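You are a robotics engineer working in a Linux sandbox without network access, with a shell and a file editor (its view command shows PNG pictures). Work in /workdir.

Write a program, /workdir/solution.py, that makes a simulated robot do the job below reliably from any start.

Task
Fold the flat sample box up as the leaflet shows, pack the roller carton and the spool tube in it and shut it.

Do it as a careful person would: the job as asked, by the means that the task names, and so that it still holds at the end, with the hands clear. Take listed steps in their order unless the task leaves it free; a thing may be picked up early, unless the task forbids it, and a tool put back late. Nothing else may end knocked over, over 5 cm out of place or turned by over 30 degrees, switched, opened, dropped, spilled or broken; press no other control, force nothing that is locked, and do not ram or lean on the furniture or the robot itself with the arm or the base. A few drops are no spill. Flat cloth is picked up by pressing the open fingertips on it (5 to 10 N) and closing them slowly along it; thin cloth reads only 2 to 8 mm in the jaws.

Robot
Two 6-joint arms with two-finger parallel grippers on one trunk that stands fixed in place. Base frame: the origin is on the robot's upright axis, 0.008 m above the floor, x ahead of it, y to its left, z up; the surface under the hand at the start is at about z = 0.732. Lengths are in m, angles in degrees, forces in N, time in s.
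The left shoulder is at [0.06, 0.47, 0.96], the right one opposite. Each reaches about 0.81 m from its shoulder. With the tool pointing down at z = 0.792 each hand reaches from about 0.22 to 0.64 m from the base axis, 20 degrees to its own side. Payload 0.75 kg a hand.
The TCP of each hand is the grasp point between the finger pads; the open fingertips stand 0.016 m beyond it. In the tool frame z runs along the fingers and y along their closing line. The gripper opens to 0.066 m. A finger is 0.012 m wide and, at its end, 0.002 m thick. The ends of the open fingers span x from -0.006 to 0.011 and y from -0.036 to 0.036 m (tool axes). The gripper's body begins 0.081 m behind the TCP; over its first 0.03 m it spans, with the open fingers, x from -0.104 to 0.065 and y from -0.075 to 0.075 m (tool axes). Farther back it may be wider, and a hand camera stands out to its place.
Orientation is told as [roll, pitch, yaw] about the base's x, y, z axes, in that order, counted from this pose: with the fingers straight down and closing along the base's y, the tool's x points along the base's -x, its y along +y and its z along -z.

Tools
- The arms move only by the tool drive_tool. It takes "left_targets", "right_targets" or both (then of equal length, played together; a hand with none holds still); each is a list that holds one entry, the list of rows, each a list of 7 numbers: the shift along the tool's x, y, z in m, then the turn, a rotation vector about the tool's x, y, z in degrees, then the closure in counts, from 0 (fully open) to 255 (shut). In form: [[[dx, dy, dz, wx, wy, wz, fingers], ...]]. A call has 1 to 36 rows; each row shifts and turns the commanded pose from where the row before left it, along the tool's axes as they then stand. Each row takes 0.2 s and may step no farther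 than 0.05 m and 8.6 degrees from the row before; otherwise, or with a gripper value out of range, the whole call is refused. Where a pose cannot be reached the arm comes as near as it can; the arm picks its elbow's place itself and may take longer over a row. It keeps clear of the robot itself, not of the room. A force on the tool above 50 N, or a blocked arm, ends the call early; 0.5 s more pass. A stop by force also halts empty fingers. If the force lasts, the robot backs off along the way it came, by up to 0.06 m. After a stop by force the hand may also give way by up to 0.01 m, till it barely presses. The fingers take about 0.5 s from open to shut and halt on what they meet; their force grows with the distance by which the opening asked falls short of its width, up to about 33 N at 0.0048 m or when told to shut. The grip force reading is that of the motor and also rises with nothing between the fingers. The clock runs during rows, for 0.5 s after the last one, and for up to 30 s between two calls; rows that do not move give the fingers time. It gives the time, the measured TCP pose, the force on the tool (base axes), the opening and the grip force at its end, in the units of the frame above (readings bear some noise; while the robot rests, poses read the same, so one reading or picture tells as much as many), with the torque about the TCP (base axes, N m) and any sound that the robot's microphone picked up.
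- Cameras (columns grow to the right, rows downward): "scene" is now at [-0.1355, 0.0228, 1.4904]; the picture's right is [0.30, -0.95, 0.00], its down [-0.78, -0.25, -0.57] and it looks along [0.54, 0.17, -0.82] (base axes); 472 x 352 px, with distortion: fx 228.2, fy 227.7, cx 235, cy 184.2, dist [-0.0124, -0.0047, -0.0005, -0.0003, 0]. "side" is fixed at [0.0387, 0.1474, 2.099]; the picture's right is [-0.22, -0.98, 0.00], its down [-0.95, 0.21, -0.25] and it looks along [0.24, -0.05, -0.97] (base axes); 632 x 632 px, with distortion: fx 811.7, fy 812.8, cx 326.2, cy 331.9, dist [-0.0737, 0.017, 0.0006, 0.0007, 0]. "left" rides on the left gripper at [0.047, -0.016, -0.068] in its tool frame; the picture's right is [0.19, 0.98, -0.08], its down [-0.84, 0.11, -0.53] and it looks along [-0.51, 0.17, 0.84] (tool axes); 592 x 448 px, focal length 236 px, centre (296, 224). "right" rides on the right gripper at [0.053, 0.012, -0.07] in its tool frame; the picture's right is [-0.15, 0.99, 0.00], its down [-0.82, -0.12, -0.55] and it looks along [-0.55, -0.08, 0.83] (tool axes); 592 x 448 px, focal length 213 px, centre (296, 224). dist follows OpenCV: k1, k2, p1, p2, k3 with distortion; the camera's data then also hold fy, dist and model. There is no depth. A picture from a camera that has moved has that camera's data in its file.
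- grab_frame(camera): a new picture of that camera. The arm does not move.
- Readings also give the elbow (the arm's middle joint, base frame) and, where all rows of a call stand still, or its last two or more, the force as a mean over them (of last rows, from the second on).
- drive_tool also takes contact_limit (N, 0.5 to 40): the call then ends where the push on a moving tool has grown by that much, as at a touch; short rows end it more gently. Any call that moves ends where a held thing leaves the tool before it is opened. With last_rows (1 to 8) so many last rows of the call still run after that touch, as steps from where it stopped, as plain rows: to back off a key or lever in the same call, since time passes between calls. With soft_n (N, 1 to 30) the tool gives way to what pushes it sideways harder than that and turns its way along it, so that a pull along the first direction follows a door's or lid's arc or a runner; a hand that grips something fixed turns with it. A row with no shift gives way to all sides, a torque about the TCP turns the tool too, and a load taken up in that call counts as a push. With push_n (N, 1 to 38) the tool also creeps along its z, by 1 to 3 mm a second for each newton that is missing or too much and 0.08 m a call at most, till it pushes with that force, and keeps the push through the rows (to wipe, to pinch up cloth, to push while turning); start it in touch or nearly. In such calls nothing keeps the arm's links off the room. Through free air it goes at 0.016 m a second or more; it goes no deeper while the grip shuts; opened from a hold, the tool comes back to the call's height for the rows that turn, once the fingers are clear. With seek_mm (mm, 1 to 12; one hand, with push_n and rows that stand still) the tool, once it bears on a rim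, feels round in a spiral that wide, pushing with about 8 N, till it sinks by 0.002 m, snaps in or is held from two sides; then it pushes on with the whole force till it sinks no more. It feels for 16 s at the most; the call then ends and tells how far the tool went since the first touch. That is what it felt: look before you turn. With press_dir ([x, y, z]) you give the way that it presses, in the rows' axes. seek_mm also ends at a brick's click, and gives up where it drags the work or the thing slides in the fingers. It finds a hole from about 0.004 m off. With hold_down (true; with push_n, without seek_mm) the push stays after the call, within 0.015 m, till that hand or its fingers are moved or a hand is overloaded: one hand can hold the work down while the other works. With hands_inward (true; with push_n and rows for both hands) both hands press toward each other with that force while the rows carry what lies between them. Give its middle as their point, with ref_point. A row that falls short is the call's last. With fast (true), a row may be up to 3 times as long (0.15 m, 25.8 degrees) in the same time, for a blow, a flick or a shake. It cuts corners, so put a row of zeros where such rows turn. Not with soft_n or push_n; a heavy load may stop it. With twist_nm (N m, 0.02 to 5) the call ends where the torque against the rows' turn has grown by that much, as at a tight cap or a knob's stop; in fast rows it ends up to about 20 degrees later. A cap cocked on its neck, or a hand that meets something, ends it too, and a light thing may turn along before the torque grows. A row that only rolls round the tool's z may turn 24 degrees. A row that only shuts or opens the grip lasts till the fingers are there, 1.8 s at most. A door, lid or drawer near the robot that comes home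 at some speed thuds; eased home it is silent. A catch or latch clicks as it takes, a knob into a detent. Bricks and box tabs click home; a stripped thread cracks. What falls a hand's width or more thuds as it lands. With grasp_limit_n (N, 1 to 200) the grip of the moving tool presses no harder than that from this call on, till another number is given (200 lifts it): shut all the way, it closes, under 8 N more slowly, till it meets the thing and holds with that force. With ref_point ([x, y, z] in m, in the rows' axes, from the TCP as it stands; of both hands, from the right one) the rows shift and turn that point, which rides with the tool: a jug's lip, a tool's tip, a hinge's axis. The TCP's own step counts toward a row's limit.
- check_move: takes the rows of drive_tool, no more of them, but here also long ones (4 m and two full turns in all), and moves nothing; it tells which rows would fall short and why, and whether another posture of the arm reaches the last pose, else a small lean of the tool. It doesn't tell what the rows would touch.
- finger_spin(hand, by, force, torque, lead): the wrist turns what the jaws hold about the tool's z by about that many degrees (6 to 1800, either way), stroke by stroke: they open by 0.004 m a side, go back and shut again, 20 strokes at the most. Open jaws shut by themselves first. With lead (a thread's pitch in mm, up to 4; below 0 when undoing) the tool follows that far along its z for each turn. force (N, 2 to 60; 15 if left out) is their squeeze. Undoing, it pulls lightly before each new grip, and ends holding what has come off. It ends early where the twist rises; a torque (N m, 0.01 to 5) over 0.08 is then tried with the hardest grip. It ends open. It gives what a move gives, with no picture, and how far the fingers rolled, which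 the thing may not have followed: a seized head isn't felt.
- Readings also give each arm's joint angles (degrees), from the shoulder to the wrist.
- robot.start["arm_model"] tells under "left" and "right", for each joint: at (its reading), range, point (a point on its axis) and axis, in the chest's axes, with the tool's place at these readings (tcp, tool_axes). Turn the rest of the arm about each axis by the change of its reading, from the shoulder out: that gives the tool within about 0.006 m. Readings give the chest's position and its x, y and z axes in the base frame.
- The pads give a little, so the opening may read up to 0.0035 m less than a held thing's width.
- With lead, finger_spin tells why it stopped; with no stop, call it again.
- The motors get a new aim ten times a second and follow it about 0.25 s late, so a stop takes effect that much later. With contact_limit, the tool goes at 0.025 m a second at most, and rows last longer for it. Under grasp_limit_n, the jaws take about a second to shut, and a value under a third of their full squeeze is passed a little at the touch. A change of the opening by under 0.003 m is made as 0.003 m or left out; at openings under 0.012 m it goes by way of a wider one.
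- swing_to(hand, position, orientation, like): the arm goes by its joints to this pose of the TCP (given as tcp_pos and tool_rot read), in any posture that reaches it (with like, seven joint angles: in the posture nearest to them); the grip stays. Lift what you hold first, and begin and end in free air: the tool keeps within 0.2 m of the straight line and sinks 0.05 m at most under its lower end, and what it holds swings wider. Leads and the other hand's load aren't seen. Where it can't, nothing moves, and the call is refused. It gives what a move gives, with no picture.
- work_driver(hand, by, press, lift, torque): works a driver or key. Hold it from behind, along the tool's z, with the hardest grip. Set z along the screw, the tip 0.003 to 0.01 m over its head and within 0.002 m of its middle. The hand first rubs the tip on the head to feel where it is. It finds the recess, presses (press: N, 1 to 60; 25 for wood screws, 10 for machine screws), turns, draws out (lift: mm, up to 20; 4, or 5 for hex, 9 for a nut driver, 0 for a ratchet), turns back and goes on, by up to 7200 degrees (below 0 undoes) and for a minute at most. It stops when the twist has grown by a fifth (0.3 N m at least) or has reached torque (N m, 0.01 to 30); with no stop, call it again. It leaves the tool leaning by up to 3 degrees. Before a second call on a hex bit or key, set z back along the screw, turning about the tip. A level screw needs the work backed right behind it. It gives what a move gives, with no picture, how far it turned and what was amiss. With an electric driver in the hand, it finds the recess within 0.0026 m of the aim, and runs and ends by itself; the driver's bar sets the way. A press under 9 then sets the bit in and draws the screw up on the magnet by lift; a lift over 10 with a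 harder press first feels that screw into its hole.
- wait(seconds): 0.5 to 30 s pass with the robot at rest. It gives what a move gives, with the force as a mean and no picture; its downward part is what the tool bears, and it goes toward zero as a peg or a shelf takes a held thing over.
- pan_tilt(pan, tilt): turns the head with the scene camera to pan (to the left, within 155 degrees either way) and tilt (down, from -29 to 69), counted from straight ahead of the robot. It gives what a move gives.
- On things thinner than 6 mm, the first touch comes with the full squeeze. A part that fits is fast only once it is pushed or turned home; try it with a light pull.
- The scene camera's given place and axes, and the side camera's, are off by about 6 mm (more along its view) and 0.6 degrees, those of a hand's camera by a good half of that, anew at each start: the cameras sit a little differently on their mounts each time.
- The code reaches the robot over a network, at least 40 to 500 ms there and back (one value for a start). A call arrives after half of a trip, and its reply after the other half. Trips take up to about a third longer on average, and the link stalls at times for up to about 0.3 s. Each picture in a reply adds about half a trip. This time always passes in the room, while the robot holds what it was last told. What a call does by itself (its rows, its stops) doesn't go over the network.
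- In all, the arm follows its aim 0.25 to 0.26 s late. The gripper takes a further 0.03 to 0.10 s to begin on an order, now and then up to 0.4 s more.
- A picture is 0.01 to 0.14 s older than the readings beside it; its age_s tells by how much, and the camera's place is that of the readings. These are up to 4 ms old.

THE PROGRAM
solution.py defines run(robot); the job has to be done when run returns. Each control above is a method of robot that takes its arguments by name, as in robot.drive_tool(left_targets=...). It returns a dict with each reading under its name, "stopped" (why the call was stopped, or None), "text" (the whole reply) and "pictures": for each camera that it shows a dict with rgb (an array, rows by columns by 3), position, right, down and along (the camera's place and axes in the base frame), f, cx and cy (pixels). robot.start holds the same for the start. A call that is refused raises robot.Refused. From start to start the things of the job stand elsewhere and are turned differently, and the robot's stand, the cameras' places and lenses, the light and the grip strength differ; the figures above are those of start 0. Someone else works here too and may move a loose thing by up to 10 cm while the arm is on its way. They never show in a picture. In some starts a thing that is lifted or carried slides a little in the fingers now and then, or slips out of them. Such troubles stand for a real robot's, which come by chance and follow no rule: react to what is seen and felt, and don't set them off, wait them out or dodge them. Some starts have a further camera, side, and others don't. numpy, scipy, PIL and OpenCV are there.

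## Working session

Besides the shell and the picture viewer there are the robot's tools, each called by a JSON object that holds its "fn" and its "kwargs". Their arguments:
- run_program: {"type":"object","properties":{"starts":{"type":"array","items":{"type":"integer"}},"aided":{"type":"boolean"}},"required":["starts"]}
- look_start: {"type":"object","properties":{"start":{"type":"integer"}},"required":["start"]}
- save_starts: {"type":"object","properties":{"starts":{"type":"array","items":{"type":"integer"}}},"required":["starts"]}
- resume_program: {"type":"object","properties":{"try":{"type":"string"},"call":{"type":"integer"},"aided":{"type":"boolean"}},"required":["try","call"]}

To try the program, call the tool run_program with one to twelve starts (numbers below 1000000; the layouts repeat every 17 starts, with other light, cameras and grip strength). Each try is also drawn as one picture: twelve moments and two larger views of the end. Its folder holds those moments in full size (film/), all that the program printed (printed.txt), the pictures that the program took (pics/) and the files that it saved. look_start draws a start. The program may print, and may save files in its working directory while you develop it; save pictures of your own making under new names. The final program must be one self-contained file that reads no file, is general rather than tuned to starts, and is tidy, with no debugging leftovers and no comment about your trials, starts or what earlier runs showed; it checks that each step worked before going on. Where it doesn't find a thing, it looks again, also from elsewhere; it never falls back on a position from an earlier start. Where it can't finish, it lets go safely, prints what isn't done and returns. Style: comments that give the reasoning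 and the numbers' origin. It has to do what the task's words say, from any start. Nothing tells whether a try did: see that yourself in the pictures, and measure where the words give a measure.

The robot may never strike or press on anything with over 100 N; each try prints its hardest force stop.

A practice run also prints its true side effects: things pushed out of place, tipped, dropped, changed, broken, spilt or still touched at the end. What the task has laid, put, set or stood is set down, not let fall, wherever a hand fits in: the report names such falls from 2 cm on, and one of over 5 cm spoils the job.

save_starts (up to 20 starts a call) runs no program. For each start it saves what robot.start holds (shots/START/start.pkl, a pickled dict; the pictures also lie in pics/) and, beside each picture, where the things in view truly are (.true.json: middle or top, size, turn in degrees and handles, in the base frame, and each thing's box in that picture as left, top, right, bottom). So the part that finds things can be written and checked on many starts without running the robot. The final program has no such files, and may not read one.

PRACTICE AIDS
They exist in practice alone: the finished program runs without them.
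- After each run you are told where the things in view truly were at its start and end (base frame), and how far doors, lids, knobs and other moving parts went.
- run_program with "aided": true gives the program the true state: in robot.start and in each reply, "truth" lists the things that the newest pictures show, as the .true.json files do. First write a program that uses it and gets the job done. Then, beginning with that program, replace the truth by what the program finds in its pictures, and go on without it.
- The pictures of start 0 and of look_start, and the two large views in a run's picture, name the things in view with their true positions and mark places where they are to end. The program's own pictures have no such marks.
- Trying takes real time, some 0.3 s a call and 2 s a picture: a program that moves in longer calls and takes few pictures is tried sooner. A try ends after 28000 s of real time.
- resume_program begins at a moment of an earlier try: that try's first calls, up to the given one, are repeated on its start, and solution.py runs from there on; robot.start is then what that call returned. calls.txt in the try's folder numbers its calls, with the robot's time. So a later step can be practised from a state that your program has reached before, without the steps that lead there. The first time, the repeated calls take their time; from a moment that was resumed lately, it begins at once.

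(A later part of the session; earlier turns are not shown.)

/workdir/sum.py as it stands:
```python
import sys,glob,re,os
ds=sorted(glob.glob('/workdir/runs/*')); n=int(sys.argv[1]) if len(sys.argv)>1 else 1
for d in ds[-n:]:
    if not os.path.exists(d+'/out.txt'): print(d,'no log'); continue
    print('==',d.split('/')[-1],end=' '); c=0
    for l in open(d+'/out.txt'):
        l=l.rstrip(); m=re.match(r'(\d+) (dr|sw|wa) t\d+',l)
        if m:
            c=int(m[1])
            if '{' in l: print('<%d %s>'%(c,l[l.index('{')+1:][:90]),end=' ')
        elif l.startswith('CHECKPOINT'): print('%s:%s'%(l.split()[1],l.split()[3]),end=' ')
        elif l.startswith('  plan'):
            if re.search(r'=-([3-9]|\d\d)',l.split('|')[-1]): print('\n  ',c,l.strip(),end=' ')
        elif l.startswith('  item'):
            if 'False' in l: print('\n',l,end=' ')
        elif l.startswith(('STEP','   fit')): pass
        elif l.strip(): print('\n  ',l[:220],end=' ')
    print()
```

{"fn": "run_program", "kwargs": {"starts": [0,2,3,5,7,9], "aided": true}}

```text
start 0: the program ran to its end; ended at 937 s after 399 calls; force stops 1, the hardest at 71 N; side effects: none; picture: runs/042_start0/film.png
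truly, at the start (base frame, m): flat sample box middle [0.333, 0.059, 0.734], turned 159.0 degrees; roller carton middle [0.438, 0.299, 0.742], turned -99.0 degrees; flat sample box inside top [0.332, 0.057, 0.735], turned 159.0 degrees; spool tube middle [0.359, 0.321, 0.743], turned -82.0 degrees; flat sample box back wall middle [0.298, -0.033, 0.734], turned to -0.0 degrees (shut 90.0, open 0.0); flat sample box right back ear middle [0.195, 0.006, 0.734], turned to 0.0 degrees (shut 90.0, open 0.0); flat sample box right side middle [0.229, 0.098, 0.734], turned to 0.0 degrees (shut 90.0, open 0.0); flat sample box lid middle [0.265, -0.12, 0.734], turned to 0.0 degrees (shut 90.0, open 0.0); flat sample box left back ear middle [0.402, -0.072, 0.734], turned to 0.0 degrees (shut 90.0, open 0.0); flat sample box left side middle [0.436, 0.02, 0.734], turned to 0.0 degrees (shut 90.0, open 0.0); flat sample box front wall middle [0.367, 0.151, 0.734], turned to -0.0 degrees (shut 90.0, open 0.0); flat sample box right lid wing middle [0.17, -0.088, 0.734], turned to 0.0 degrees (shut 90.0, open 0.0); flat sample box right front ear middle [0.265, 0.191, 0.734], turned to -0.0 degrees (shut 90.0, open 0.0); flat sample box wall top middle [0.377, 0.176, 0.734], turned to -0.0 degrees (shut 90.0, open 0.0); flat sample box left lid wing middle [0.358, -0.159, 0.734], turned to 0.0 degrees (shut 90.0, open 0.0); flat sample box left front ear middle [0.471, 0.113, 0.734], turned to -0.0 degrees (shut 90.0, open 0.0)
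truly, at the end (base frame, m): flat sample box middle [0.403, -0.021, 0.734], turned -177.0 degrees; roller carton middle [0.438, 0.299, 0.742], turned -99.0 degrees; flat sample box inside top [0.403, -0.023, 0.735], turned -177.0 degrees; spool tube middle [0.359, 0.321, 0.743], turned -82.0 degrees; flat sample box right front ear middle [0.334, 0.054, 0.765], turned to 76.1 degrees (shut 90.0, open 0.0); flat sample box inner wall middle [0.397, 0.114, 0.781], turned to 21.9 degrees (shut 90.0, open 0.0); flat sample box right side middle [0.31, -0.025, 0.757], turned to 72.8 degrees (shut 90.0, open 0.0); flat sample box wall top middle [0.398, 0.097, 0.76], turned to -0.8 degrees (shut 90.0, open 0.0); flat sample box front wall middle [0.399, 0.074, 0.746], turned to 31.3 degrees (shut 90.0, open 0.0); flat sample box left front ear middle [0.466, 0.06, 0.765], turned to 75.4 degrees (shut 90.0, open 0.0); flat sample box right back ear middle [0.338, -0.101, 0.764], turned to 75.3 degrees (shut 90.0, open 0.0); flat sample box left side middle [0.496, -0.017, 0.757], turned to 74.2 degrees (shut 90.0, open 0.0); flat sample box left back ear middle [0.475, -0.095, 0.764], turned to 75.7 degrees (shut 90.0, open 0.0); flat sample box back wall middle [0.408, -0.119, 0.734], turned to -0.0 degrees (shut 90.0, open 0.0); flat sample box right lid wing middle [0.312, -0.219, 0.734], turned to 0.8 degrees (shut 90.0, open 0.0); flat sample box lid flap middle [0.416, -0.3, 0.734], turned to 0.1 degrees (shut 90.0, open 0.0)
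truly, parts that move: flat sample box back wall turns from 90 (shut) to 0 (open) degrees: -0 at the start, -1 to 1.3 on the way, -0 at the end; flat sample box right back ear turns from 90 (shut) to 0 (open) degrees: 0 at the start, -0.1 to 129.8 on the way, 75.3 at the end; flat sample box right side turns from 90 (shut) to 0 (open) degrees: 0 at the start, 0 to 128.5 on the way, 72.8 at the end; flat sample box lid turns from 90 (shut) to 0 (open) degrees: 0 at the start, -0.1 to 0.8 on the way, -0 at the end; flat sample box left back ear turns from 90 (shut) to 0 (open) degrees: 0 at the start, -1.3 to 130.1 on the way, 75.7 at the end; flat sample box left side turns from 90 (shut) to 0 (open) degrees: 0 at the start, 0 to 125.7 on the way, 74.2 at the end; flat sample box front wall turns from 90 (shut) to 0 (open) degrees: -0 at the start, -0.5 to 95 on the way, 31.3 at the end; flat sample box right lid wing turns from 90 (shut) to 0 (open) degrees: 0 at the start, 0 to 0.8 on the way, 0.8 at the end
EXC

start 2: the program ran to its end; ended at 990 s after 445 calls; force stops 0; side effects: none; picture: runs/042_start2/film.png
truly, at the start (base frame, m): flat sample box middle [0.258, -0.182, 0.736], turned 142.0 degrees; roller carton middle [0.405, 0.094, 0.744], turned -62.0 degrees; flat sample box inside top [0.257, -0.184, 0.737], turned 142.0 degrees; spool tube middle [0.468, -0.046, 0.745], turned -165.0 degrees; flat sample box inner wall middle [0.352, -0.062, 0.736], turned to 0.0 degrees (shut 90.0, open 0.0); leaflet middle [0.506, -0.478, 0.867], turned -134.0 degrees; flat sample box wall top middle [0.336, -0.084, 0.736], turned to -0.0 degrees (shut 90.0, open 0.0); flat sample box right front ear middle [0.233, -0.035,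 0.736], turned to -0.0 degrees (shut 90.0, open 0.0); flat sample box front wall middle [0.319, -0.105, 0.736], turned to -0.0 degrees (shut 90.0, open 0.0); flat sample box left front ear middle [0.407, -0.172, 0.736], turned to -0.0 degrees (shut 90.0, open 0.0); flat sample box left side middle [0.345, -0.251, 0.736], turned to 0.0 degrees (shut 90.0, open 0.0); flat sample box right side middle [0.171, -0.114, 0.736], turned to 0.0 degrees (shut 90.0, open 0.0); flat sample box left back ear middle [0.284, -0.327, 0.736], turned to 0.0 degrees (shut 90.0, open 0.0); flat sample box left lid wing middle [0.217, -0.397, 0.736], turned to 0.0 degrees (shut 90.0, open 0.0); flat sample box back wall middle [0.197, -0.26, 0.736], turned to -0.0 degrees (shut 90.0, open 0.0); flat sample box lid middle [0.14, -0.333, 0.736], turned to 0.0 degrees (shut 90.0, open 0.0)
truly, at the end (base frame, m): flat sample box middle [0.409, -0.02, 0.736], turned -177.0 degrees; roller carton middle [0.504, 0.233, 0.744], turned -52.0 degrees; flat sample box inside top [0.409, -0.021, 0.737], turned -177.0 degrees; spool tube middle [0.579, 0.108, 0.745], turned -90.0 degrees; flat sample box inner wall middle [0.404, 0.064, 0.79], turned to 71.5 degrees (shut 90.0, open 0.0); flat sample box right front ear middle [0.34, 0.053, 0.766], turned to 79.5 degrees (shut 90.0, open 0.0); flat sample box wall top middle [0.403, 0.085, 0.777], turned to 32.9 degrees (shut 90.0, open 0.0); flat sample box right side middle [0.317, -0.025, 0.759], turned to 76.1 degrees (shut 90.0, open 0.0); flat sample box front wall middle [0.404, 0.07, 0.754], turned to 51.3 degrees (shut 90.0, open 0.0); flat sample box left front ear middle [0.468, 0.061, 0.765], turned to 77.4 degrees (shut 90.0, open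 0.0); flat sample box right back ear middle [0.346, -0.101, 0.765], turned to 75.0 degrees (shut 90.0, open 0.0); flat sample box left side middle [0.5, -0.014, 0.759], turned to 77.2 degrees (shut 90.0, open 0.0); flat sample box left back ear middle [0.479, -0.093, 0.765], turned to 75.2 degrees (shut 90.0, open 0.0); flat sample box back wall middle [0.414, -0.118, 0.736], turned to 0.0 degrees (shut 90.0, open 0.0); flat sample box right lid wing middle [0.32, -0.219, 0.736], turned to 0.3 degrees (shut 90.0, open 0.0); flat sample box lid flap middle [0.424, -0.299, 0.736], turned to 0.0 degrees (shut 90.0, open 0.0)
truly, parts that move: flat sample box inner wall turns from 90 (shut) to 0 (open) degrees: 0 at the start, 0 to 129.1 on the way, 71.5 at the end; flat sample box wall top turns from 90 (shut) to 0 (open) degrees: -0 at the start, -0.1 to 60.6 on the way, 32.9 at the end; flat sample box right front ear turns from 90 (shut) to 0 (open) degrees: -0 at the start, -0 to 129.5 on the way, 79.5 at the end; flat sample box front wall turns from 90 (shut) to 0 (open) degrees: -0 at the start, -1.3 to 94.6 on the way, 51.3 at the end; flat sample box left front ear turns from 90 (shut) to 0 (open) degrees: -0 at the start, -0 to 129.5 on the way, 77.4 at the end; flat sample box left side turns from 90 (shut) to 0 (open) degrees: 0 at the start, 0 to 130.3 on the way, 77.2 at the end; flat sample box right side turns from 90 (shut) to 0 (open) degrees: 0 at the start, 0 to 122.4 on the way, 76.1 at the end; flat sample box left back ear turns from 90 (shut) to 0 (open) degrees: 0 at the start, 0 to 129.7 on the way, 75.2 at the end
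EXC

start 3: the program ran to its end; ended at 962 s after 407 calls; force stops 0; side effects: sample box is still touched; picture: runs/042_start3/film.png
truly, at the start (base frame, m): flat sample box middle [0.3, -0.12, 0.751], turned -163.0 degrees; roller carton middle [0.47, 0.259, 0.76], turned -135.0 degrees; flat sample box inside top [0.301, -0.121, 0.753], turned -163.0 degrees; spool tube middle [0.257, 0.238, 0.761], turned 149.0 degrees; flat sample box left side middle [0.406, -0.088, 0.751], turned to 0.0 degrees (shut 90.0, open 0.0); flat sample box front wall middle [0.272, -0.025, 0.751], turned to -0.0 degrees (shut 90.0, open 0.0); flat sample box left front ear middle [0.378, 0.008, 0.751], turned to -0.0 degrees (shut 90.0, open 0.0); flat sample box wall top middle [0.264, 0.001, 0.751], turned to -0.0 degrees (shut 90.0, open 0.0); flat sample box back wall middle [0.328, -0.214, 0.751], turned to -0.0 degrees (shut 90.0, open 0.0); flat sample box left back ear middle [0.434, -0.182, 0.751], turned to 0.0 degrees (shut 90.0, open 0.0); flat sample box inner wall middle [0.257, 0.027, 0.751], turned to 0.0 degrees (shut 90.0, open 0.0); flat sample box right side middle [0.194, -0.151, 0.751], turned to 0.0 degrees (shut 90.0, open 0.0); flat sample box right front ear middle [0.166, -0.055, 0.751], turned to -0.0 degrees (shut 90.0, open 0.0); flat sample box right back ear middle [0.222, -0.245, 0.751], turned to 0.0 degrees (shut 90.0, open 0.0); flat sample box lid middle [0.354, -0.303, 0.751], turned to 0.0 degrees (shut 90.0, open 0.0); flat sample box left lid wing middle [0.451, -0.277, 0.751], turned to 0.0 degrees (shut 90.0, open 0.0)
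truly, at the end (base frame, m): flat sample box middle [0.402, -0.024, 0.751], turned -173.0 degrees; roller carton middle [0.499, 0.254, 0.76], turned 120.0 degrees; flat sample box inside top [0.402, -0.025, 0.753], turned -173.0 degrees; spool tube middle [0.321, 0.297, 0.761], turned -180.0 degrees; flat sample box inner wall middle [0.394, 0.043, 0.777], turned to 105.7 degrees (shut 90.0, open 0.0); flat sample box front wall middle [0.393, 0.05, 0.775], turned to 89.7 degrees (shut 90.0, open 0.0); flat sample box wall top middle [0.393, 0.047, 0.8], turned to 73.1 degrees (shut 90.0, open 0.0); flat sample box lid flap middle [0.422, -0.195, 0.929], turned to 11.3 degrees (shut 90.0, open 0.0); flat sample box left side middle [0.488, -0.013, 0.775], turned to 88.3 degrees (shut 90.0, open 0.0); flat sample box right side middle [0.315, -0.034, 0.775], turned to 88.3 degrees (shut 90.0, open 0.0); flat sample box left front ear middle [0.451, 0.053, 0.776], turned to 89.9 degrees (shut 90.0, open 0.0); flat sample box right front ear middle [0.336, 0.04, 0.776], turned to 89.9 degrees (shut 90.0, open 0.0); flat sample box back wall middle [0.412, -0.114, 0.768], turned to 45.9 degrees (shut 90.0, open 0.0); flat sample box left back ear middle [0.47, -0.089, 0.776], turned to 85.0 degrees (shut 90.0, open 0.0); flat sample box right back ear middle [0.35, -0.103, 0.776], turned to 85.0 degrees (shut 90.0, open 0.0); flat sample box right lid wing middle [0.319, -0.174, 0.85], turned to 0.3 degrees (shut 90.0, open 0.0)
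truly, parts that move: flat sample box left side turns from 90 (shut) to 0 (open) degrees: 0 at the start, 0 to 129 on the way, 88.3 at the end; flat sample box front wall turns from 90 (shut) to 0 (open) degrees: -0 at the start, -0.9 to 94.7 on the way, 89.7 at the end; flat sample box left front ear turns from 90 (shut) to 0 (open) degrees: -0 at the start, -0.3 to 129.9 on the way, 89.9 at the end; flat sample box wall top turns from 90 (shut) to 0 (open) degrees: -0 at the start, -0.1 to 89.1 on the way, 73.1 at the end; flat sample box back wall turns from 90 (shut) to 0 (open) degrees: -0 at the start, -0.7 to 90.5 on the way, 45.9 at the end; flat sample box left back ear turns from 90 (shut) to 0 (open) degrees: 0 at the start, -0.6 to 130.6 on the way, 85 at the end; flat sample box inner wall turns from 90 (shut) to 0 (open) degrees: 0 at the start, 0 to 112.7 on the way, 105.7 at the end; flat sample box right side turns from 90 (shut) to 0 (open) degrees: 0 at the start, 0 to 122.2 on the way, 88.3 at the end
EXC

start 5: the program ran to its end; ended at 1044 s after 465 calls; force stops 0; side effects: none; picture: runs/042_start5/film.png
truly, at the start (base frame, m): flat sample box middle [0.332, -0.153, 0.734], turned 119.0 degrees; roller carton middle [0.582, 0.022, 0.743], turned 58.0 degrees; flat sample box inside top [0.331, -0.154, 0.736], turned 119.0 degrees; spool tube middle [0.365, 0.123, 0.744], turned -128.0 degrees; leaflet middle [0.507, -0.358, 0.866], turned -133.0 degrees; flat sample box left side middle [0.385, -0.25, 0.734], turned to 0.0 degrees (shut 90.0, open 0.0); flat sample box left back ear middle [0.3, -0.297, 0.734], turned to 0.0 degrees (shut 90.0, open 0.0); flat sample box left front ear middle [0.473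, -0.202, 0.734], turned to -0.0 degrees (shut 90.0, open 0.0); flat sample box back wall middle [0.246, -0.2, 0.734], turned to -0.0 degrees (shut 90.0, open 0.0); flat sample box left lid wing middle [0.21, -0.334, 0.734], turned to 0.0 degrees (shut 90.0, open 0.0); flat sample box front wall middle [0.418, -0.105, 0.734], turned to -0.0 degrees (shut 90.0, open 0.0); flat sample box wall top middle [0.442, -0.092, 0.734], turned to -0.0 degrees (shut 90.0, open 0.0); flat sample box right front ear middle [0.366, -0.008, 0.734], turned to -0.0 degrees (shut 90.0, open 0.0); flat sample box right side middle [0.279, -0.056, 0.734], turned to 0.0 degrees (shut 90.0, open 0.0); flat sample box inner wall middle [0.466, -0.079, 0.734], turned to 0.0 degrees (shut 90.0, open 0.0); flat sample box lid middle [0.164, -0.245, 0.734], turned to 0.0 degrees (shut 90.0, open 0.0)
truly, at the end (base frame, m): flat sample box middle [0.391, -0.005, 0.734], turned 179.0 degrees; roller carton middle [0.582, 0.022, 0.743], turned 58.0 degrees; flat sample box inside top [0.391, -0.007, 0.736], turned 179.0 degrees; spool tube middle [0.499, 0.264, 0.744], turned -60.0 degrees; flat sample box right front ear middle [0.327, 0.074, 0.765], turned to 75.9 degrees (shut 90.0, open 0.0); flat sample box right side middle [0.299, -0.004, 0.758], turned to 76.0 degrees (shut 90.0, open 0.0); flat sample box inner wall middle [0.393, 0.132, 0.761], turned to 64.4 degrees (shut 90.0, open 0.0); flat sample box left front ear middle [0.457, 0.073, 0.765], turned to 74.8 degrees (shut 90.0, open 0.0); flat sample box front wall middle [0.392, 0.093, 0.736], turned to 4.4 degrees (shut 90.0, open 0.0); flat sample box right back ear middle [0.324, -0.082, 0.764], turned to 75.2 degrees (shut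 90.0, open 0.0); flat sample box wall top middle [0.393, 0.121, 0.738], turned to 0.9 degrees (shut 90.0, open 0.0); flat sample box left side middle [0.484, -0.006, 0.758], turned to 76.1 degrees (shut 90.0, open 0.0); flat sample box left back ear middle [0.458, -0.085, 0.764], turned to 70.5 degrees (shut 90.0, open 0.0); flat sample box back wall middle [0.39, -0.103, 0.734], turned to 0.0 degrees (shut 90.0, open 0.0); flat sample box right lid wing middle [0.289, -0.198, 0.734], turned to 0.2 degrees (shut 90.0, open 0.0); flat sample box lid flap middle [0.389, -0.285, 0.734], turned to 0.2 degrees (shut 90.0, open 0.0)
truly, parts that move: flat sample box left side turns from 90 (shut) to 0 (open) degrees: 0 at the start, 0 to 129.2 on the way, 76.1 at the end; flat sample box left back ear turns from 90 (shut) to 0 (open) degrees: 0 at the start, -0.8 to 130.1 on the way, 70.5 at the end; flat sample box left front ear turns from 90 (shut) to 0 (open) degrees: -0 at the start, -0.1 to 129.8 on the way, 74.8 at the end; flat sample box back wall turns from 90 (shut) to 0 (open) degrees: -0 at the start, -0.8 to 3.5 on the way, 0 at the end; flat sample box left lid wing turns from 90 (shut) to 0 (open) degrees: 0 at the start, 0 to 0.1 on the way, 0.1 at the end; flat sample box front wall turns from 90 (shut) to 0 (open) degrees: -0 at the start, -0.3 to 7.7 on the way, 4.4 at the end; flat sample box wall top turns from 90 (shut) to 0 (open) degrees: -0 at the start, -1.2 to 10 on the way, 0.9 at the end; flat sample box right front ear turns from 90 (shut) to 0 (open) degrees: -0 at the start, -0 to 129.9 on the way, 75.9 at the end
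EXC

start 7: the program ran to its end; ended at 1234 s after 541 calls; force stops 1, the hardest at 56 N; side effects: sample box is still touched; sample box flap is still touched; picture: runs/042_start7/film.png
truly, at the start (base frame, m): flat sample box middle [0.479, -0.097, 0.737], turned 176.0 degrees; roller carton middle [0.63, 0.241, 0.746], turned -93.0 degrees; flat sample box inside top [0.478, -0.099, 0.739], turned 176.0 degrees; spool tube middle [0.461, 0.215, 0.747], turned -34.0 degrees; flat sample box right back ear middle [0.362, -0.187, 0.737], turned to 0.0 degrees (shut 90.0, open 0.0); flat sample box right side middle [0.368, -0.09, 0.737], turned to 0.0 degrees (shut 90.0, open 0.0); flat sample box right lid wing middle [0.365, -0.284, 0.737], turned to 0.0 degrees (shut 90.0, open 0.0); flat sample box right front ear middle [0.375, 0.01, 0.737], turned to -0.0 degrees (shut 90.0, open 0.0); flat sample box back wall middle [0.472, -0.195, 0.737], turned to -0.0 degrees (shut 90.0, open 0.0); flat sample box lid middle [0.465, -0.288, 0.737], turned to 0.0 degrees (shut 90.0, open 0.0); flat sample box front wall middle [0.485, 0.001, 0.737], turned to -0.0 degrees (shut 90.0, open 0.0); flat sample box wall top middle [0.487, 0.028, 0.737], turned to -0.0 degrees (shut 90.0, open 0.0); flat sample box inner wall middle [0.489, 0.055, 0.737], turned to 0.0 degrees (shut 90.0, open 0.0); flat sample box left back ear middle [0.582, -0.202, 0.737], turned to 0.0 degrees (shut 90.0, open 0.0); flat sample box left side middle [0.589, -0.105, 0.737], turned to 0.0 degrees (shut 90.0, open 0.0); flat sample box lid flap middle [0.459, -0.376, 0.737], turned to 0.0 degrees (shut 90.0, open 0.0)
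truly, at the end (base frame, m): flat sample box middle [0.343, -0.044, 0.737], turned -176.0 degrees; roller carton middle [0.63, 0.241, 0.746], turned -93.0 degrees; flat sample box inside top [0.343, -0.046, 0.739], turned -176.0 degrees; spool tube middle [0.497, 0.263, 0.747], turned -29.0 degrees; flat sample box lid flap middle [0.364, -0.311, 0.757], turned to 67.7 degrees (shut 90.0, open 0.0); flat sample box inner wall middle [0.338, 0.023, 0.762], turned to 90.8 degrees (shut 90.0, open 0.0); flat sample box front wall middle [0.337, 0.03, 0.761], turned to 89.4 degrees (shut 90.0, open 0.0); flat sample box wall top middle [0.337, 0.027, 0.785], turned to 88.4 degrees (shut 90.0, open 0.0); flat sample box left side middle [0.43, -0.037, 0.761], turned to 89.4 degrees (shut 90.0, open 0.0); flat sample box right side middle [0.256, -0.051, 0.761], turned to 89.1 degrees (shut 90.0, open 0.0); flat sample box left front ear middle [0.395, 0.031, 0.761], turned to 89.6 degrees (shut 90.0, open 0.0); flat sample box right front ear middle [0.28, 0.022, 0.762], turned to 89.6 degrees (shut 90.0, open 0.0); flat sample box lid middle [0.358, -0.235, 0.738], turned to 0.5 degrees (shut 90.0, open 0.0); flat sample box left back ear middle [0.41, -0.117, 0.761], turned to 75.7 degrees (shut 90.0, open 0.0); flat sample box right back ear middle [0.289, -0.126, 0.761], turned to 75.2 degrees (shut 90.0, open 0.0); flat sample box back wall middle [0.351, -0.142, 0.737], turned to 0.0 degrees (shut 90.0, open 0.0)
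truly, parts that move: flat sample box right back ear turns from 90 (shut) to 0 (open) degrees: 0 at the start, 0 to 129.9 on the way, 75.2 at the end; flat sample box right side turns from 90 (shut) to 0 (open) degrees: 0 at the start, 0 to 121.8 on the way, 89.1 at the end; flat sample box right lid wing turns from 90 (shut) to 0 (open) degrees: 0 at the start, 0 to 0.2 on the way, 0.2 at the end; flat sample box right front ear turns from 90 (shut) to 0 (open) degrees: -0 at the start, -0 to 129.8 on the way, 89.6 at the end; flat sample box back wall turns from 90 (shut) to 0 (open) degrees: -0 at the start, -1.6 to 0.4 on the way, 0 at the end; flat sample box lid turns from 90 (shut) to 0 (open) degrees: 0 at the start, -0.1 to 2.7 on the way, 0.5 at the end; flat sample box front wall turns from 90 (shut) to 0 (open) degrees: -0 at the start, -1.5 to 95.2 on the way, 89.4 at the end; flat sample box wall top turns from 90 (shut) to 0 (open) degrees: -0 at the start, -0.1 to 88.5 on the way, 88.4 at the end
EXC

start 9: the program ran to its end; ended at 1244 s after 505 calls; force stops 0; side effects: none; picture: runs/042_start9/film.png
truly, at the start (base frame, m): flat sample box middle [0.461, -0.133, 0.743], turned 167.0 degrees; roller carton middle [0.554, 0.09, 0.752], turned -32.0 degrees; flat sample box inside top [0.46, -0.134, 0.745], turned 167.0 degrees; spool tube middle [0.265, -0.004, 0.753], turned 107.0 degrees; flat sample box lid middle [0.419, -0.319, 0.743], turned to 0.0 degrees (shut 90.0, open 0.0); flat sample box back wall middle [0.439, -0.229, 0.743], turned to -0.0 degrees (shut 90.0, open 0.0); flat sample box right lid wing middle [0.32, -0.3, 0.743], turned to 0.0 degrees (shut 90.0, open 0.0); flat sample box right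 back ear middle [0.332, -0.204, 0.743], turned to 0.0 degrees (shut 90.0, open 0.0); flat sample box left lid wing middle [0.516, -0.344, 0.743], turned to 0.0 degrees (shut 90.0, open 0.0); flat sample box lid flap middle [0.399, -0.406, 0.743], turned to 0.0 degrees (shut 90.0, open 0.0); flat sample box left back ear middle [0.547, -0.252, 0.743], turned to 0.0 degrees (shut 90.0, open 0.0); flat sample box right front ear middle [0.375, -0.011, 0.743], turned to -0.0 degrees (shut 90.0, open 0.0); flat sample box right side middle [0.353, -0.108, 0.743], turned to 0.0 degrees (shut 90.0, open 0.0); flat sample box left side middle [0.569, -0.157, 0.743], turned to 0.0 degrees (shut 90.0, open 0.0); flat sample box inner wall middle [0.494, 0.016, 0.743], turned to 0.0 degrees (shut 90.0, open 0.0); flat sample box wall top middle [0.488, -0.01, 0.743], turned to -0.0 degrees (shut 90.0, open 0.0)
truly, at the end (base frame, m): flat sample box middle [0.373, -0.002, 0.743], turned 176.0 degrees; roller carton middle [0.536, 0.222, 0.752], turned -60.0 degrees; flat sample box inside top [0.373, -0.003, 0.745], turned 176.0 degrees; spool tube middle [0.314, 0.299, 0.753], turned 0.0 degrees; flat sample box lid flap middle [0.359, -0.199, 0.892], turned to 58.3 degrees (shut 90.0, open 0.0); flat sample box right lid wing middle [0.271, -0.145, 0.833], turned to 58.3 degrees (shut 90.0, open 0.0); flat sample box lid middle [0.361, -0.161, 0.821], turned to 19.0 degrees (shut 90.0, open 0.0); flat sample box left lid wing middle [0.454, -0.158, 0.833], turned to 58.3 degrees (shut 90.0, open 0.0); flat sample box right back ear middle [0.307, -0.072, 0.768], turned to 82.2 degrees (shut 90.0, open 0.0); flat sample box back wall middle [0.366, -0.096, 0.756], turned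 to 30.8 degrees (shut 90.0, open 0.0); flat sample box left back ear middle [0.428, -0.08, 0.768], turned to 82.3 degrees (shut 90.0, open 0.0); flat sample box right side middle [0.286, 0.004, 0.767], turned to 88.4 degrees (shut 90.0, open 0.0)
truly, parts that move: flat sample box lid turns from 90 (shut) to 0 (open) degrees: 0 at the start, -0.1 to 39.2 on the way, 19 at the end; flat sample box back wall turns from 90 (shut) to 0 (open) degrees: -0 at the start, -0.9 to 90.5 on the way, 30.8 at the end; flat sample box right lid wing turns from 90 (shut) to 0 (open) degrees: 0 at the start, -0.1 to 101.1 on the way, 58.3 at the end; flat sample box right back ear turns from 90 (shut) to 0 (open) degrees: 0 at the start, 0 to 129.1 on the way, 82.2 at the end; flat sample box left lid wing turns from 90 (shut) to 0 (open) degrees: 0 at the start, -0.6 to 101.1 on the way, 58.3 at the end; flat sample box lid flap turns from 90 (shut) to 0 (open) degrees: 0 at the start, 0 to 100.9 on the way, 58.3 at the end; flat sample box left back ear turns from 90 (shut) to 0 (open) degrees: 0 at the start, 0 to 130.1 on the way, 82.3 at the end; flat sample box right front ear turns from 90 (shut) to 0 (open) degrees: -0 at the start, -0 to 130 on the way, 89.9 at the end
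EXC
```

```bash
cd /workdir; python3 sum.py 6
```

```text
== 042_start0 1:18 2:19 <77 'stopped': 'stopped in row 4 (right hand): the held thing left the tool; the commanded pos> 3:109 <138 'stopped': 'stopped in row 23 (left hand): the held thing left the tool; the commanded pos> <153 'stopped': 'stopped in row 3 (left hand): the held thing left the tool; the commanded pose> 4:175 5:203 <226 'left hand out of reach, approached as far as the arm can': "row 1 (row 1: the arm can't t> 6:231 <233 'stopped': 'stopped in row 27 (left hand): the force on the tool passed its limit at 71 N > 
   MISHAP 233 stopped in row 27 (left hand): the force on the tool passed its limit at 71 N (the readings are from after the stop); the commanded pose is now the me @ raise_front>lever>travel>drive <234 'stops so far': '1, the hardest at 71 N'}> <235 'stops so far': '1, the hardest at 71 N'}> <236 'stops so far': '1, the hardest at 71 N'}> <237 'stops so far': '1, the hardest at 71 N'}> <240 'stops so far': '1, the hardest at 71 N'}> <242 'stops so far': '1, the hardest at 71 N'}> <243 'stops so far': '1, the hardest at 71 N'}> <244 'stops so far': '1, the hardest at 71 N'}> <245 'stops so far': '1, the hardest at 71 N'}> <246 'stopped': 'stopped in row 4 (left hand): the held thing left the tool; the commanded pose> <247 'stops so far': '1, the hardest at 71 N'}> <248 'stops so far': '1, the hardest at 71 N'}> <249 'stops so far': '1, the hardest at 71 N'}> <250 'stops so far': '1, the hardest at 71 N'}> <251 'stops so far': '1, the hardest at 71 N'}> <254 'stops so far': '1, the hardest at 71 N'}> <256 'stops so far': '1, the hardest at 71 N'}> <257 'stops so far': '1, the hardest at 71 N'}> <258 'stops so far': '1, the hardest at 71 N'}> <259 'stops so far': '1, the hardest at 71 N'}> <260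 'stops so far': '1, the hardest at 71 N'}> <261 'stops so far': '1, the hardest at 71 N'}> <264 'stops so far': '1, the hardest at 71 N'}> <265 'stops so far': '1, the hardest at 71 N'}> <266 'stops so far': '1, the hardest at 71 N'}> <268 'stops so far': '1, the hardest at 71 N'}> <269 'stops so far': '1, the hardest at 71 N'}> <272 'stops so far': '1, the hardest at 71 N'}> <273 'stops so far': '1, the hardest at 71 N'}> <274 'stops so far': '1, the hardest at 71 N'}> <275 'stops so far': '1, the hardest at 71 N'}> <276 'stops so far': '1, the hardest at 71 N'}> <277 'stops so far': '1, the hardest at 71 N'}> <278 'stops so far': '1, the hardest at 71 N'}> <281 'stops so far': '1, the hardest at 71 N'}> 7:281 <282 'stops so far': '1, the hardest at 71 N'}> <283 'stops so far': '1, the hardest at 71 N'}> <285 'stops so far': '1, the hardest at 71 N'}> <286 'stops so far': '1, the hardest at 71 N'}> <287 'stops so far': '1, the hardest at 71 N'}> <288 'stops so far': '1, the hardest at 71 N'}> <289 'stops so far': '1, the hardest at 71 N'}> <292 'stops so far': '1, the hardest at 71 N'}> <294 'stops so far': '1, the hardest at 71 N'}> <295 'stops so far': '1, the hardest at 71 N'}> <296 'stops so far': '1, the hardest at 71 N'}> <297 'stops so far': '1, the hardest at 71 N'}> <298 'stops so far': '1, the hardest at 71 N'}> <301 'stops so far': '1, the hardest at 71 N'}> <302 'stops so far': '1, the hardest at 71 N'}> <303 'stops so far': '1, the hardest at 71 N'}> <304 'stops so far': '1, the hardest at 71 N'}> <305 'stops so far': '1, the hardest at 71 N'}> <306 'stops so far': '1, the hardest at 71 N'}> <307 'stops so far': '1, the hardest at 71 N'}> <308 'stops so far': '1, the hardest at 71 N'}> <309 'stops so far': '1, the hardest at 71 N'}> <310 'stops so far': '1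, the hardest at 71 N'}> <311 'stops so far': '1, the hardest at 71 N'}> <312 'stops so far': '1, the hardest at 71 N'}> <313 'stops so far': '1, the hardest at 71 N'}> <316 'stops so far': '1, the hardest at 71 N'}> 
   MISHAP 318 the front stays at 26 degrees @ lock_front>roll_front>require <319 'stops so far': '1, the hardest at 71 N'}> <320 'stops so far': '1, the hardest at 71 N'}> <321 'stops so far': '1, the hardest at 71 N'}> <322 'stops so far': '1, the hardest at 71 N'}> <325 'stops so far': '1, the hardest at 71 N'}> <326 'stops so far': '1, the hardest at 71 N'}> <328 'stops so far': '1, the hardest at 71 N'}> <329 'stops so far': '1, the hardest at 71 N'}> <330 'stops so far': '1, the hardest at 71 N'}> <331 'stops so far': '1, the hardest at 71 N'}> <332 'stops so far': '1, the hardest at 71 N'}> <335 'stops so far': '1, the hardest at 71 N'}> <337 'stops so far': '1, the hardest at 71 N'}> <338 'stops so far': '1, the hardest at 71 N'}> <339 'stops so far': '1, the hardest at 71 N'}> <340 'stops so far': '1, the hardest at 71 N'}> <341 'stops so far': '1, the hardest at 71 N'}> <344 'stops so far': '1, the hardest at 71 N'}> <345 'stops so far': '1, the hardest at 71 N'}> <346 'stops so far': '1, the hardest at 71 N'}> <347 'stops so far': '1, the hardest at 71 N'}> <348 'stops so far': '1, the hardest at 71 N'}> <349 'stops so far': '1, the hardest at 71 N'}> <350 'stops so far': '1, the hardest at 71 N'}> <351 'stops so far': '1, the hardest at 71 N'}> <352 'stops so far': '1, the hardest at 71 N'}> <353 'stops so far': '1, the hardest at 71 N'}> <354 'stops so far': '1, the hardest at 71 N'}> <355 'stops so far': '1, the hardest at 71 N'}> <356 'stops so far': '1, the hardest at 71 N'}> 
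   MISHAP 358 the front stays at 27 degrees @ lock_front>roll_front>require <359 'stops so far': '1, the hardest at 71 N'}> <360 'stops so far': '1, the hardest at 71 N'}> <361 'stops so far': '1, the hardest at 71 N'}> <362 'stops so far': '1, the hardest at 71 N'}> <365 'stops so far': '1, the hardest at 71 N'}> <367 'stops so far': '1, the hardest at 71 N'}> <368 'stops so far': '1, the hardest at 71 N'}> <369 'stops so far': '1, the hardest at 71 N'}> <370 'stops so far': '1, the hardest at 71 N'}> <371 'stops so far': '1, the hardest at 71 N'}> <374 'stops so far': '1, the hardest at 71 N'}> <375 'stops so far': '1, the hardest at 71 N'}> <377 'stops so far': '1, the hardest at 71 N'}> <378 'stops so far': '1, the hardest at 71 N'}> <379 'stops so far': '1, the hardest at 71 N'}> <380 'stops so far': '1, the hardest at 71 N'}> <381 'stops so far': '1, the hardest at 71 N'}> <385 'stops so far': '1, the hardest at 71 N'}> <386 'stops so far': '1, the hardest at 71 N'}> <387 'stops so far': '1, the hardest at 71 N'}> <388 'stops so far': '1, the hardest at 71 N'}> <389 'stops so far': '1, the hardest at 71 N'}> <390 'stops so far': '1, the hardest at 71 N'}> <391 'stops so far': '1, the hardest at 71 N'}> <392 'stops so far': '1, the hardest at 71 N'}> <393 'stops so far': '1, the hardest at 71 N'}> <394 'stops so far': '1, the hardest at 71 N'}> <395 'stops so far': '1, the hardest at 71 N'}> <396 'stops so far': '1, the hardest at 71 N'}> <397 'stops so far': '1, the hardest at 71 N'}> 
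   MISHAP 399 the front stays at 28 degrees @ lock_front>roll_front>require 
   EXC ^^^^^^^^^ 
   SystemError: mishap 
== 042_start2 1:18 2:43 <89 'stopped': 'stopped in row 4 (right hand): the held thing left the tool; the commanded pos> <103 'stopped': 'stopped in row 4 (right hand): the held thing left the tool; the commanded pos> 3:123 <178 'stopped': 'stopped in row 4 (right hand): the held thing left the tool; the commanded pos> 4:200 5:229 6:257 7:300 
   MISHAP 325 the front stays at 48 degrees @ lock_front>roll_front>require 
   MISHAP 365 the front stays at 48 degrees @ lock_front>roll_front>require 
   MISHAP 405 the front stays at 48 degrees @ lock_front>roll_front>require 
   MISHAP 445 the front stays at 47 degrees @ lock_front>roll_front>require 
   EXC ^^^^^^^^^ 
   SystemError: mishap 
== 042_start3 1:18 2:47 <81 'stopped': 'stopped in row 4 (right hand): the held thing left the tool; the commanded pos> 3:115 <144 'stopped': 'stopped in row 4 (right hand): the held thing left the tool; the commanded pos> 4:176 5:205 6:233 7:263 <281 'heard': 'click, click'}> 8:293 <301 'stopped': 'stopped in row 4 (right hand): the held thing left the tool; the commanded pos> 
   MISHAP 331 the box cannot be made out @ raise_back>inspect 
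   MISHAP 347 the box is not where it was @ raise_back>look 
   MISHAP 377 the box cannot be made out @ raise_back>inspect 
   MISHAP 407 the box cannot be made out @ raise_back>inspect 
   EXC ^^^^^^^^^ 
   SystemError: mishap 
== 042_start5 1:18 2:31 <77 'stopped': 'stopped in row 3 (right hand): the held thing left the tool; the commanded pos> <90 'stopped': 'stopped in row 23 (right hand): the held thing left the tool; the commanded po> 3:111 4:163 5:191 6:219 
   MISHAP 273 the front stays at 24 degrees @ raise_front>require <285 'stopped': 'stopped in row 23 (left hand): the held thing left the tool; the commanded pos> 
   MISHAP 344 the front stays at 11 degrees @ raise_front>require 7:412 
   MISHAP 423 the box is not where it was @ lock_front>roll_front>look 
   MISHAP 465 the front stays at 8 degrees @ lock_front>roll_front>require 
   EXC ^^^^^^^^^ 
   SystemError: mishap 
== 042_start7 1:18 2:31 <64 'stopped': 'stopped in row 4 (right hand): the held thing left the tool; the commanded pos> <80 'stopped': 'stopped in row 4 (right hand): the held thing left the tool; the commanded pos> 3:103 
   133 plan take a side left 1 side- 1 0 0 | deck=-10 3s <155 'stopped': 'stopped in row 4 (right hand): the held thing left the tool; the commanded pos> <156 'stopped': 'stopped in row 1 (right hand): the held thing left the tool; the commanded pos> 4:176 5:205 6:233 <241 'stopped': 'stopped in row 4 (left hand): the held thing left the tool; the commanded pose> 7:266 <294 'heard': 'click, click'}> 8:296 <341 'stopped': 'stopped in row 7 (right hand): the force on the tool passed its limit at 56 N > 
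   MISHAP 341 stopped in row 7 (right hand): the force on the tool passed its limit at 56 N (the readings are from after the stop); the commanded pose is now the me @ raise_back>move>drive <342 'stops so far': '1, the hardest at 56 N'}> <343 'stops so far': '1, the hardest at 56 N'}> <344 'stops so far': '1, the hardest at 56 N'}> <345 'stops so far': '1, the hardest at 56 N'}> <346 'stops so far': '1, the hardest at 56 N'}> <347 'stops so far': '1, the hardest at 56 N'}> <348 'stops so far': '1, the hardest at 56 N'}> <351 'stops so far': '1, the hardest at 56 N'}> <352 'stops so far': '1, the hardest at 56 N'}> <354 'stops so far': '1, the hardest at 56 N'}> <355 'stops so far': '1, the hardest at 56 N'}> <356 'stops so far': '1, the hardest at 56 N'}> <357 'stops so far': '1, the hardest at 56 N'}> <358 'stopped': 'stopped in row 3 (right hand): the held thing left the tool; the commanded pos> <359 'stops so far': '1, the hardest at 56 N'}> <360 'stops so far': '1, the hardest at 56 N'}> <361 'stops so far': '1, the hardest at 56 N'}> <362 'stops so far': '1, the hardest at 56 N'}> <363 'stops so far': '1, the hardest at 56 N'}> <366 'stops so far': '1, the hardest at 56 N'}> <368 'stops so far': '1, the hardest at 56 N'}> <369 'stops so far': '1, the hardest at 56 N'}> <370 'stops so far': '1, the hardest at 56 N'}> <371 'stops so far': '1, the hardest at 56 N'}> <372 'stops so far': '1, the hardest at 56 N'}> <373 'stops so far': '1, the hardest at 56 N'}> <374 'stops so far': '1, the hardest at 56 N'}> <375 'stops so far': '1, the hardest at 56 N'}> <378 'stops so far': '1, the hardest at 56 N'}> <380 'stops so far': '1, the hardest at 56 N'}> <381 'stops so far': '1, the hardest at 56 N'}> <382 'stops so far': '1, the hardest at 56 N'}> <383 'stops so far': '1, the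 hardest at 56 N'}> <384 'stops so far': '1, the hardest at 56 N'}> <385 'stops so far': '1, the hardest at 56 N'}> <386 'stops so far': '1, the hardest at 56 N'}> <387 'stops so far': '1, the hardest at 56 N'}> <390 'stops so far': '1, the hardest at 56 N'}> <392 'stops so far': '1, the hardest at 56 N'}> <393 'stops so far': '1, the hardest at 56 N'}> <394 'stops so far': '1, the hardest at 56 N'}> <395 'stops so far': '1, the hardest at 56 N'}> <396 'stops so far': '1, the hardest at 56 N'}> <399 'stops so far': '1, the hardest at 56 N'}> <400 'stops so far': '1, the hardest at 56 N'}> <401 'stops so far': '1, the hardest at 56 N'}> <403 'stops so far': '1, the hardest at 56 N'}> 
   403 plan move the right hand right 0 0 | bench=-5 0s <404 'stops so far': '1, the hardest at 56 N'}> <408 'stops so far': '1, the hardest at 56 N'}> <409 'stops so far': '1, the hardest at 56 N'}> 
   MISHAP 409 the fingers have missed the card @ raise_back>pinch <410 'stops so far': '1, the hardest at 56 N'}> <411 'stops so far': '1, the hardest at 56 N'}> <412 'stops so far': '1, the hardest at 56 N'}> <413 'stops so far': '1, the hardest at 56 N'}> <414 'stops so far': '1, the hardest at 56 N'}> <415 'stops so far': '1, the hardest at 56 N'}> <416 'stops so far': '1, the hardest at 56 N'}> <419 'stops so far': '1, the hardest at 56 N'}> <420 'stops so far': '1, the hardest at 56 N'}> <423 'stops so far': '1, the hardest at 56 N'}> <424 'stops so far': '1, the hardest at 56 N'}> <425 'stops so far': '1, the hardest at 56 N'}> <426 'stops so far': '1, the hardest at 56 N'}> <427 'stops so far': '1, the hardest at 56 N'}> <428 'stops so far': '1, the hardest at 56 N'}> <429 'stops so far': '1, the hardest at 56 N'}> <430 'stops so far': '1, the hardest at 56 N'}> <433 'stops so far': '1,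 the hardest at 56 N'}> <435 'stops so far': '1, the hardest at 56 N'}> <436 'stops so far': '1, the hardest at 56 N'}> <437 'stops so far': '1, the hardest at 56 N'}> <438 'stops so far': '1, the hardest at 56 N'}> <439 'stops so far': '1, the hardest at 56 N'}> <440 'stops so far': '1, the hardest at 56 N'}> <441 'stops so far': '1, the hardest at 56 N'}> <442 'stops so far': '1, the hardest at 56 N'}> <445 'stops so far': '1, the hardest at 56 N'}> <447 'stops so far': '1, the hardest at 56 N'}> <448 'stops so far': '1, the hardest at 56 N'}> <449 'stops so far': '1, the hardest at 56 N'}> <450 'stops so far': '1, the hardest at 56 N'}> <451 'stops so far': '1, the hardest at 56 N'}> <452 'stops so far': '1, the hardest at 56 N'}> <453 'stops so far': '1, the hardest at 56 N'}> <454 'stops so far': '1, the hardest at 56 N'}> <457 'stops so far': '1, the hardest at 56 N'}> <459 'stops so far': '1, the hardest at 56 N'}> <460 'stops so far': '1, the hardest at 56 N'}> <461 'stops so far': '1, the hardest at 56 N'}> <462 'stops so far': '1, the hardest at 56 N'}> <463 'stops so far': '1, the hardest at 56 N'}> <466 'stops so far': '1, the hardest at 56 N'}> <467 'stops so far': '1, the hardest at 56 N'}> <469 'stops so far': '1, the hardest at 56 N'}> 
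   469 plan move the right hand right 0 0 | bench=-10 0s <470 'stops so far': '1, the hardest at 56 N'}> <474 'stops so far': '1, the hardest at 56 N'}> <475 'stops so far': '1, the hardest at 56 N'}> 
   MISHAP 475 the fingers have missed the card @ raise_back>pinch <476 'stops so far': '1, the hardest at 56 N'}> <477 'stops so far': '1, the hardest at 56 N'}> <478 'stops so far': '1, the hardest at 56 N'}> <479 'stops so far': '1, the hardest at 56 N'}> <480 'stops so far': '1, the hardest at 56 N'}> <481 'stops so far': '1, the hardest at 56 N'}> <482 'stops so far': '1, the hardest at 56 N'}> <485 'stops so far': '1, the hardest at 56 N'}> <486 'stops so far': '1, the hardest at 56 N'}> <488 'stops so far': '1, the hardest at 56 N'}> <489 'stops so far': '1, the hardest at 56 N'}> <490 'stops so far': '1, the hardest at 56 N'}> <491 'stops so far': '1, the hardest at 56 N'}> <492 'stops so far': '1, the hardest at 56 N'}> <493 'stops so far': '1, the hardest at 56 N'}> <494 'stops so far': '1, the hardest at 56 N'}> <495 'stops so far': '1, the hardest at 56 N'}> <498 'stops so far': '1, the hardest at 56 N'}> <500 'stops so far': '1, the hardest at 56 N'}> <501 'stops so far': '1, the hardest at 56 N'}> <502 'stops so far': '1, the hardest at 56 N'}> <503 'stops so far': '1, the hardest at 56 N'}> <504 'stops so far': '1, the hardest at 56 N'}> <505 'stops so far': '1, the hardest at 56 N'}> <506 'stops so far': '1, the hardest at 56 N'}> <507 'stops so far': '1, the hardest at 56 N'}> <510 'stops so far': '1, the hardest at 56 N'}> <512 'stops so far': '1, the hardest at 56 N'}> <513 'stops so far': '1, the hardest at 56 N'}> <514 'stops so far': '1, the hardest at 56 N'}> <515 'stops so far': '1, the hardest at 56 N'}> <516 'stops so far': '1, the hardest at 56 N'}>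 <517 'stops so far': '1, the hardest at 56 N'}> <518 'stops so far': '1, the hardest at 56 N'}> <519 'stops so far': '1, the hardest at 56 N'}> <522 'stops so far': '1, the hardest at 56 N'}> <524 'stops so far': '1, the hardest at 56 N'}> <525 'stops so far': '1, the hardest at 56 N'}> <526 'stops so far': '1, the hardest at 56 N'}> <527 'stops so far': '1, the hardest at 56 N'}> <528 'stops so far': '1, the hardest at 56 N'}> 
   528 plan raise the back right 1 0 | bench=-4 0s <531 'stops so far': '1, the hardest at 56 N'}> <532 'stops so far': '1, the hardest at 56 N'}> <535 'stops so far': '1, the hardest at 56 N'}> 
   535 plan move the right hand right 0 0 | bench=-10 0s <536 'stops so far': '1, the hardest at 56 N'}> <540 'stops so far': '1, the hardest at 56 N'}> <541 'stops so far': '1, the hardest at 56 N'}> 
   MISHAP 541 the fingers have missed the card @ raise_back>pinch 
   EXC ^^^^^^^^^ 
   SystemError: mishap 
== 042_start9 1:18 2:43 <88 'stopped': 'stopped in row 4 (right hand): the held thing left the tool; the commanded pos> <102 'stopped': 'stopped in row 3 (right hand): the held thing left the tool; the commanded pos> 3:123 4:175 5:203 6:231 7:274 <290 'heard': 'click, click'}> 8:304 
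   MISHAP 363 the box cannot be made out @ raise_back>inspect 9:391 10:448 
   item 451 rolle left False 0.82 0.18 [-1.0 1.8] -4 
   item 455 rolle left False 0.85 0.15 [1.7 0.0] 6 
   item 459 rolle left False 0.82 0.19 [1.7 0.0] 6 
   item 463 rolle left False 0.85 0.16 [1.7 0.0] 6 
   MISHAP 465 the roller carton is not where it was @ pack>carry 
   item 470 rolle left False 0.76 0.46 [5.4 -3.0] 6 
   item 474 rolle left False 0.81 0.21 [1.6 0.0] 6 
   item 478 rolle left False 0.80 0.21 [1.6 0.0] 6 
   item 482 rolle left False 0.79 0.43 [1.6 0.0] 6 
   MISHAP 484 the roller carton is not where it was @ pack>carry 
   item 491 rolle left False 0.79 0.40 [0.3 -2.3] -1 
   item 495 rolle left False 0.76 0.23 [5.2 -3.0] 6 
   item 499 rolle left False 0.72 0.27 [1.4 0.0] 6 
   item 503 rolle left False 0.73 0.49 [5.2 -3.0] 6 
   MISHAP 505 the roller carton is not where it was @ pack>carry 
   EXC ^^^^^^^^^ 
   SystemError: mishap 
```

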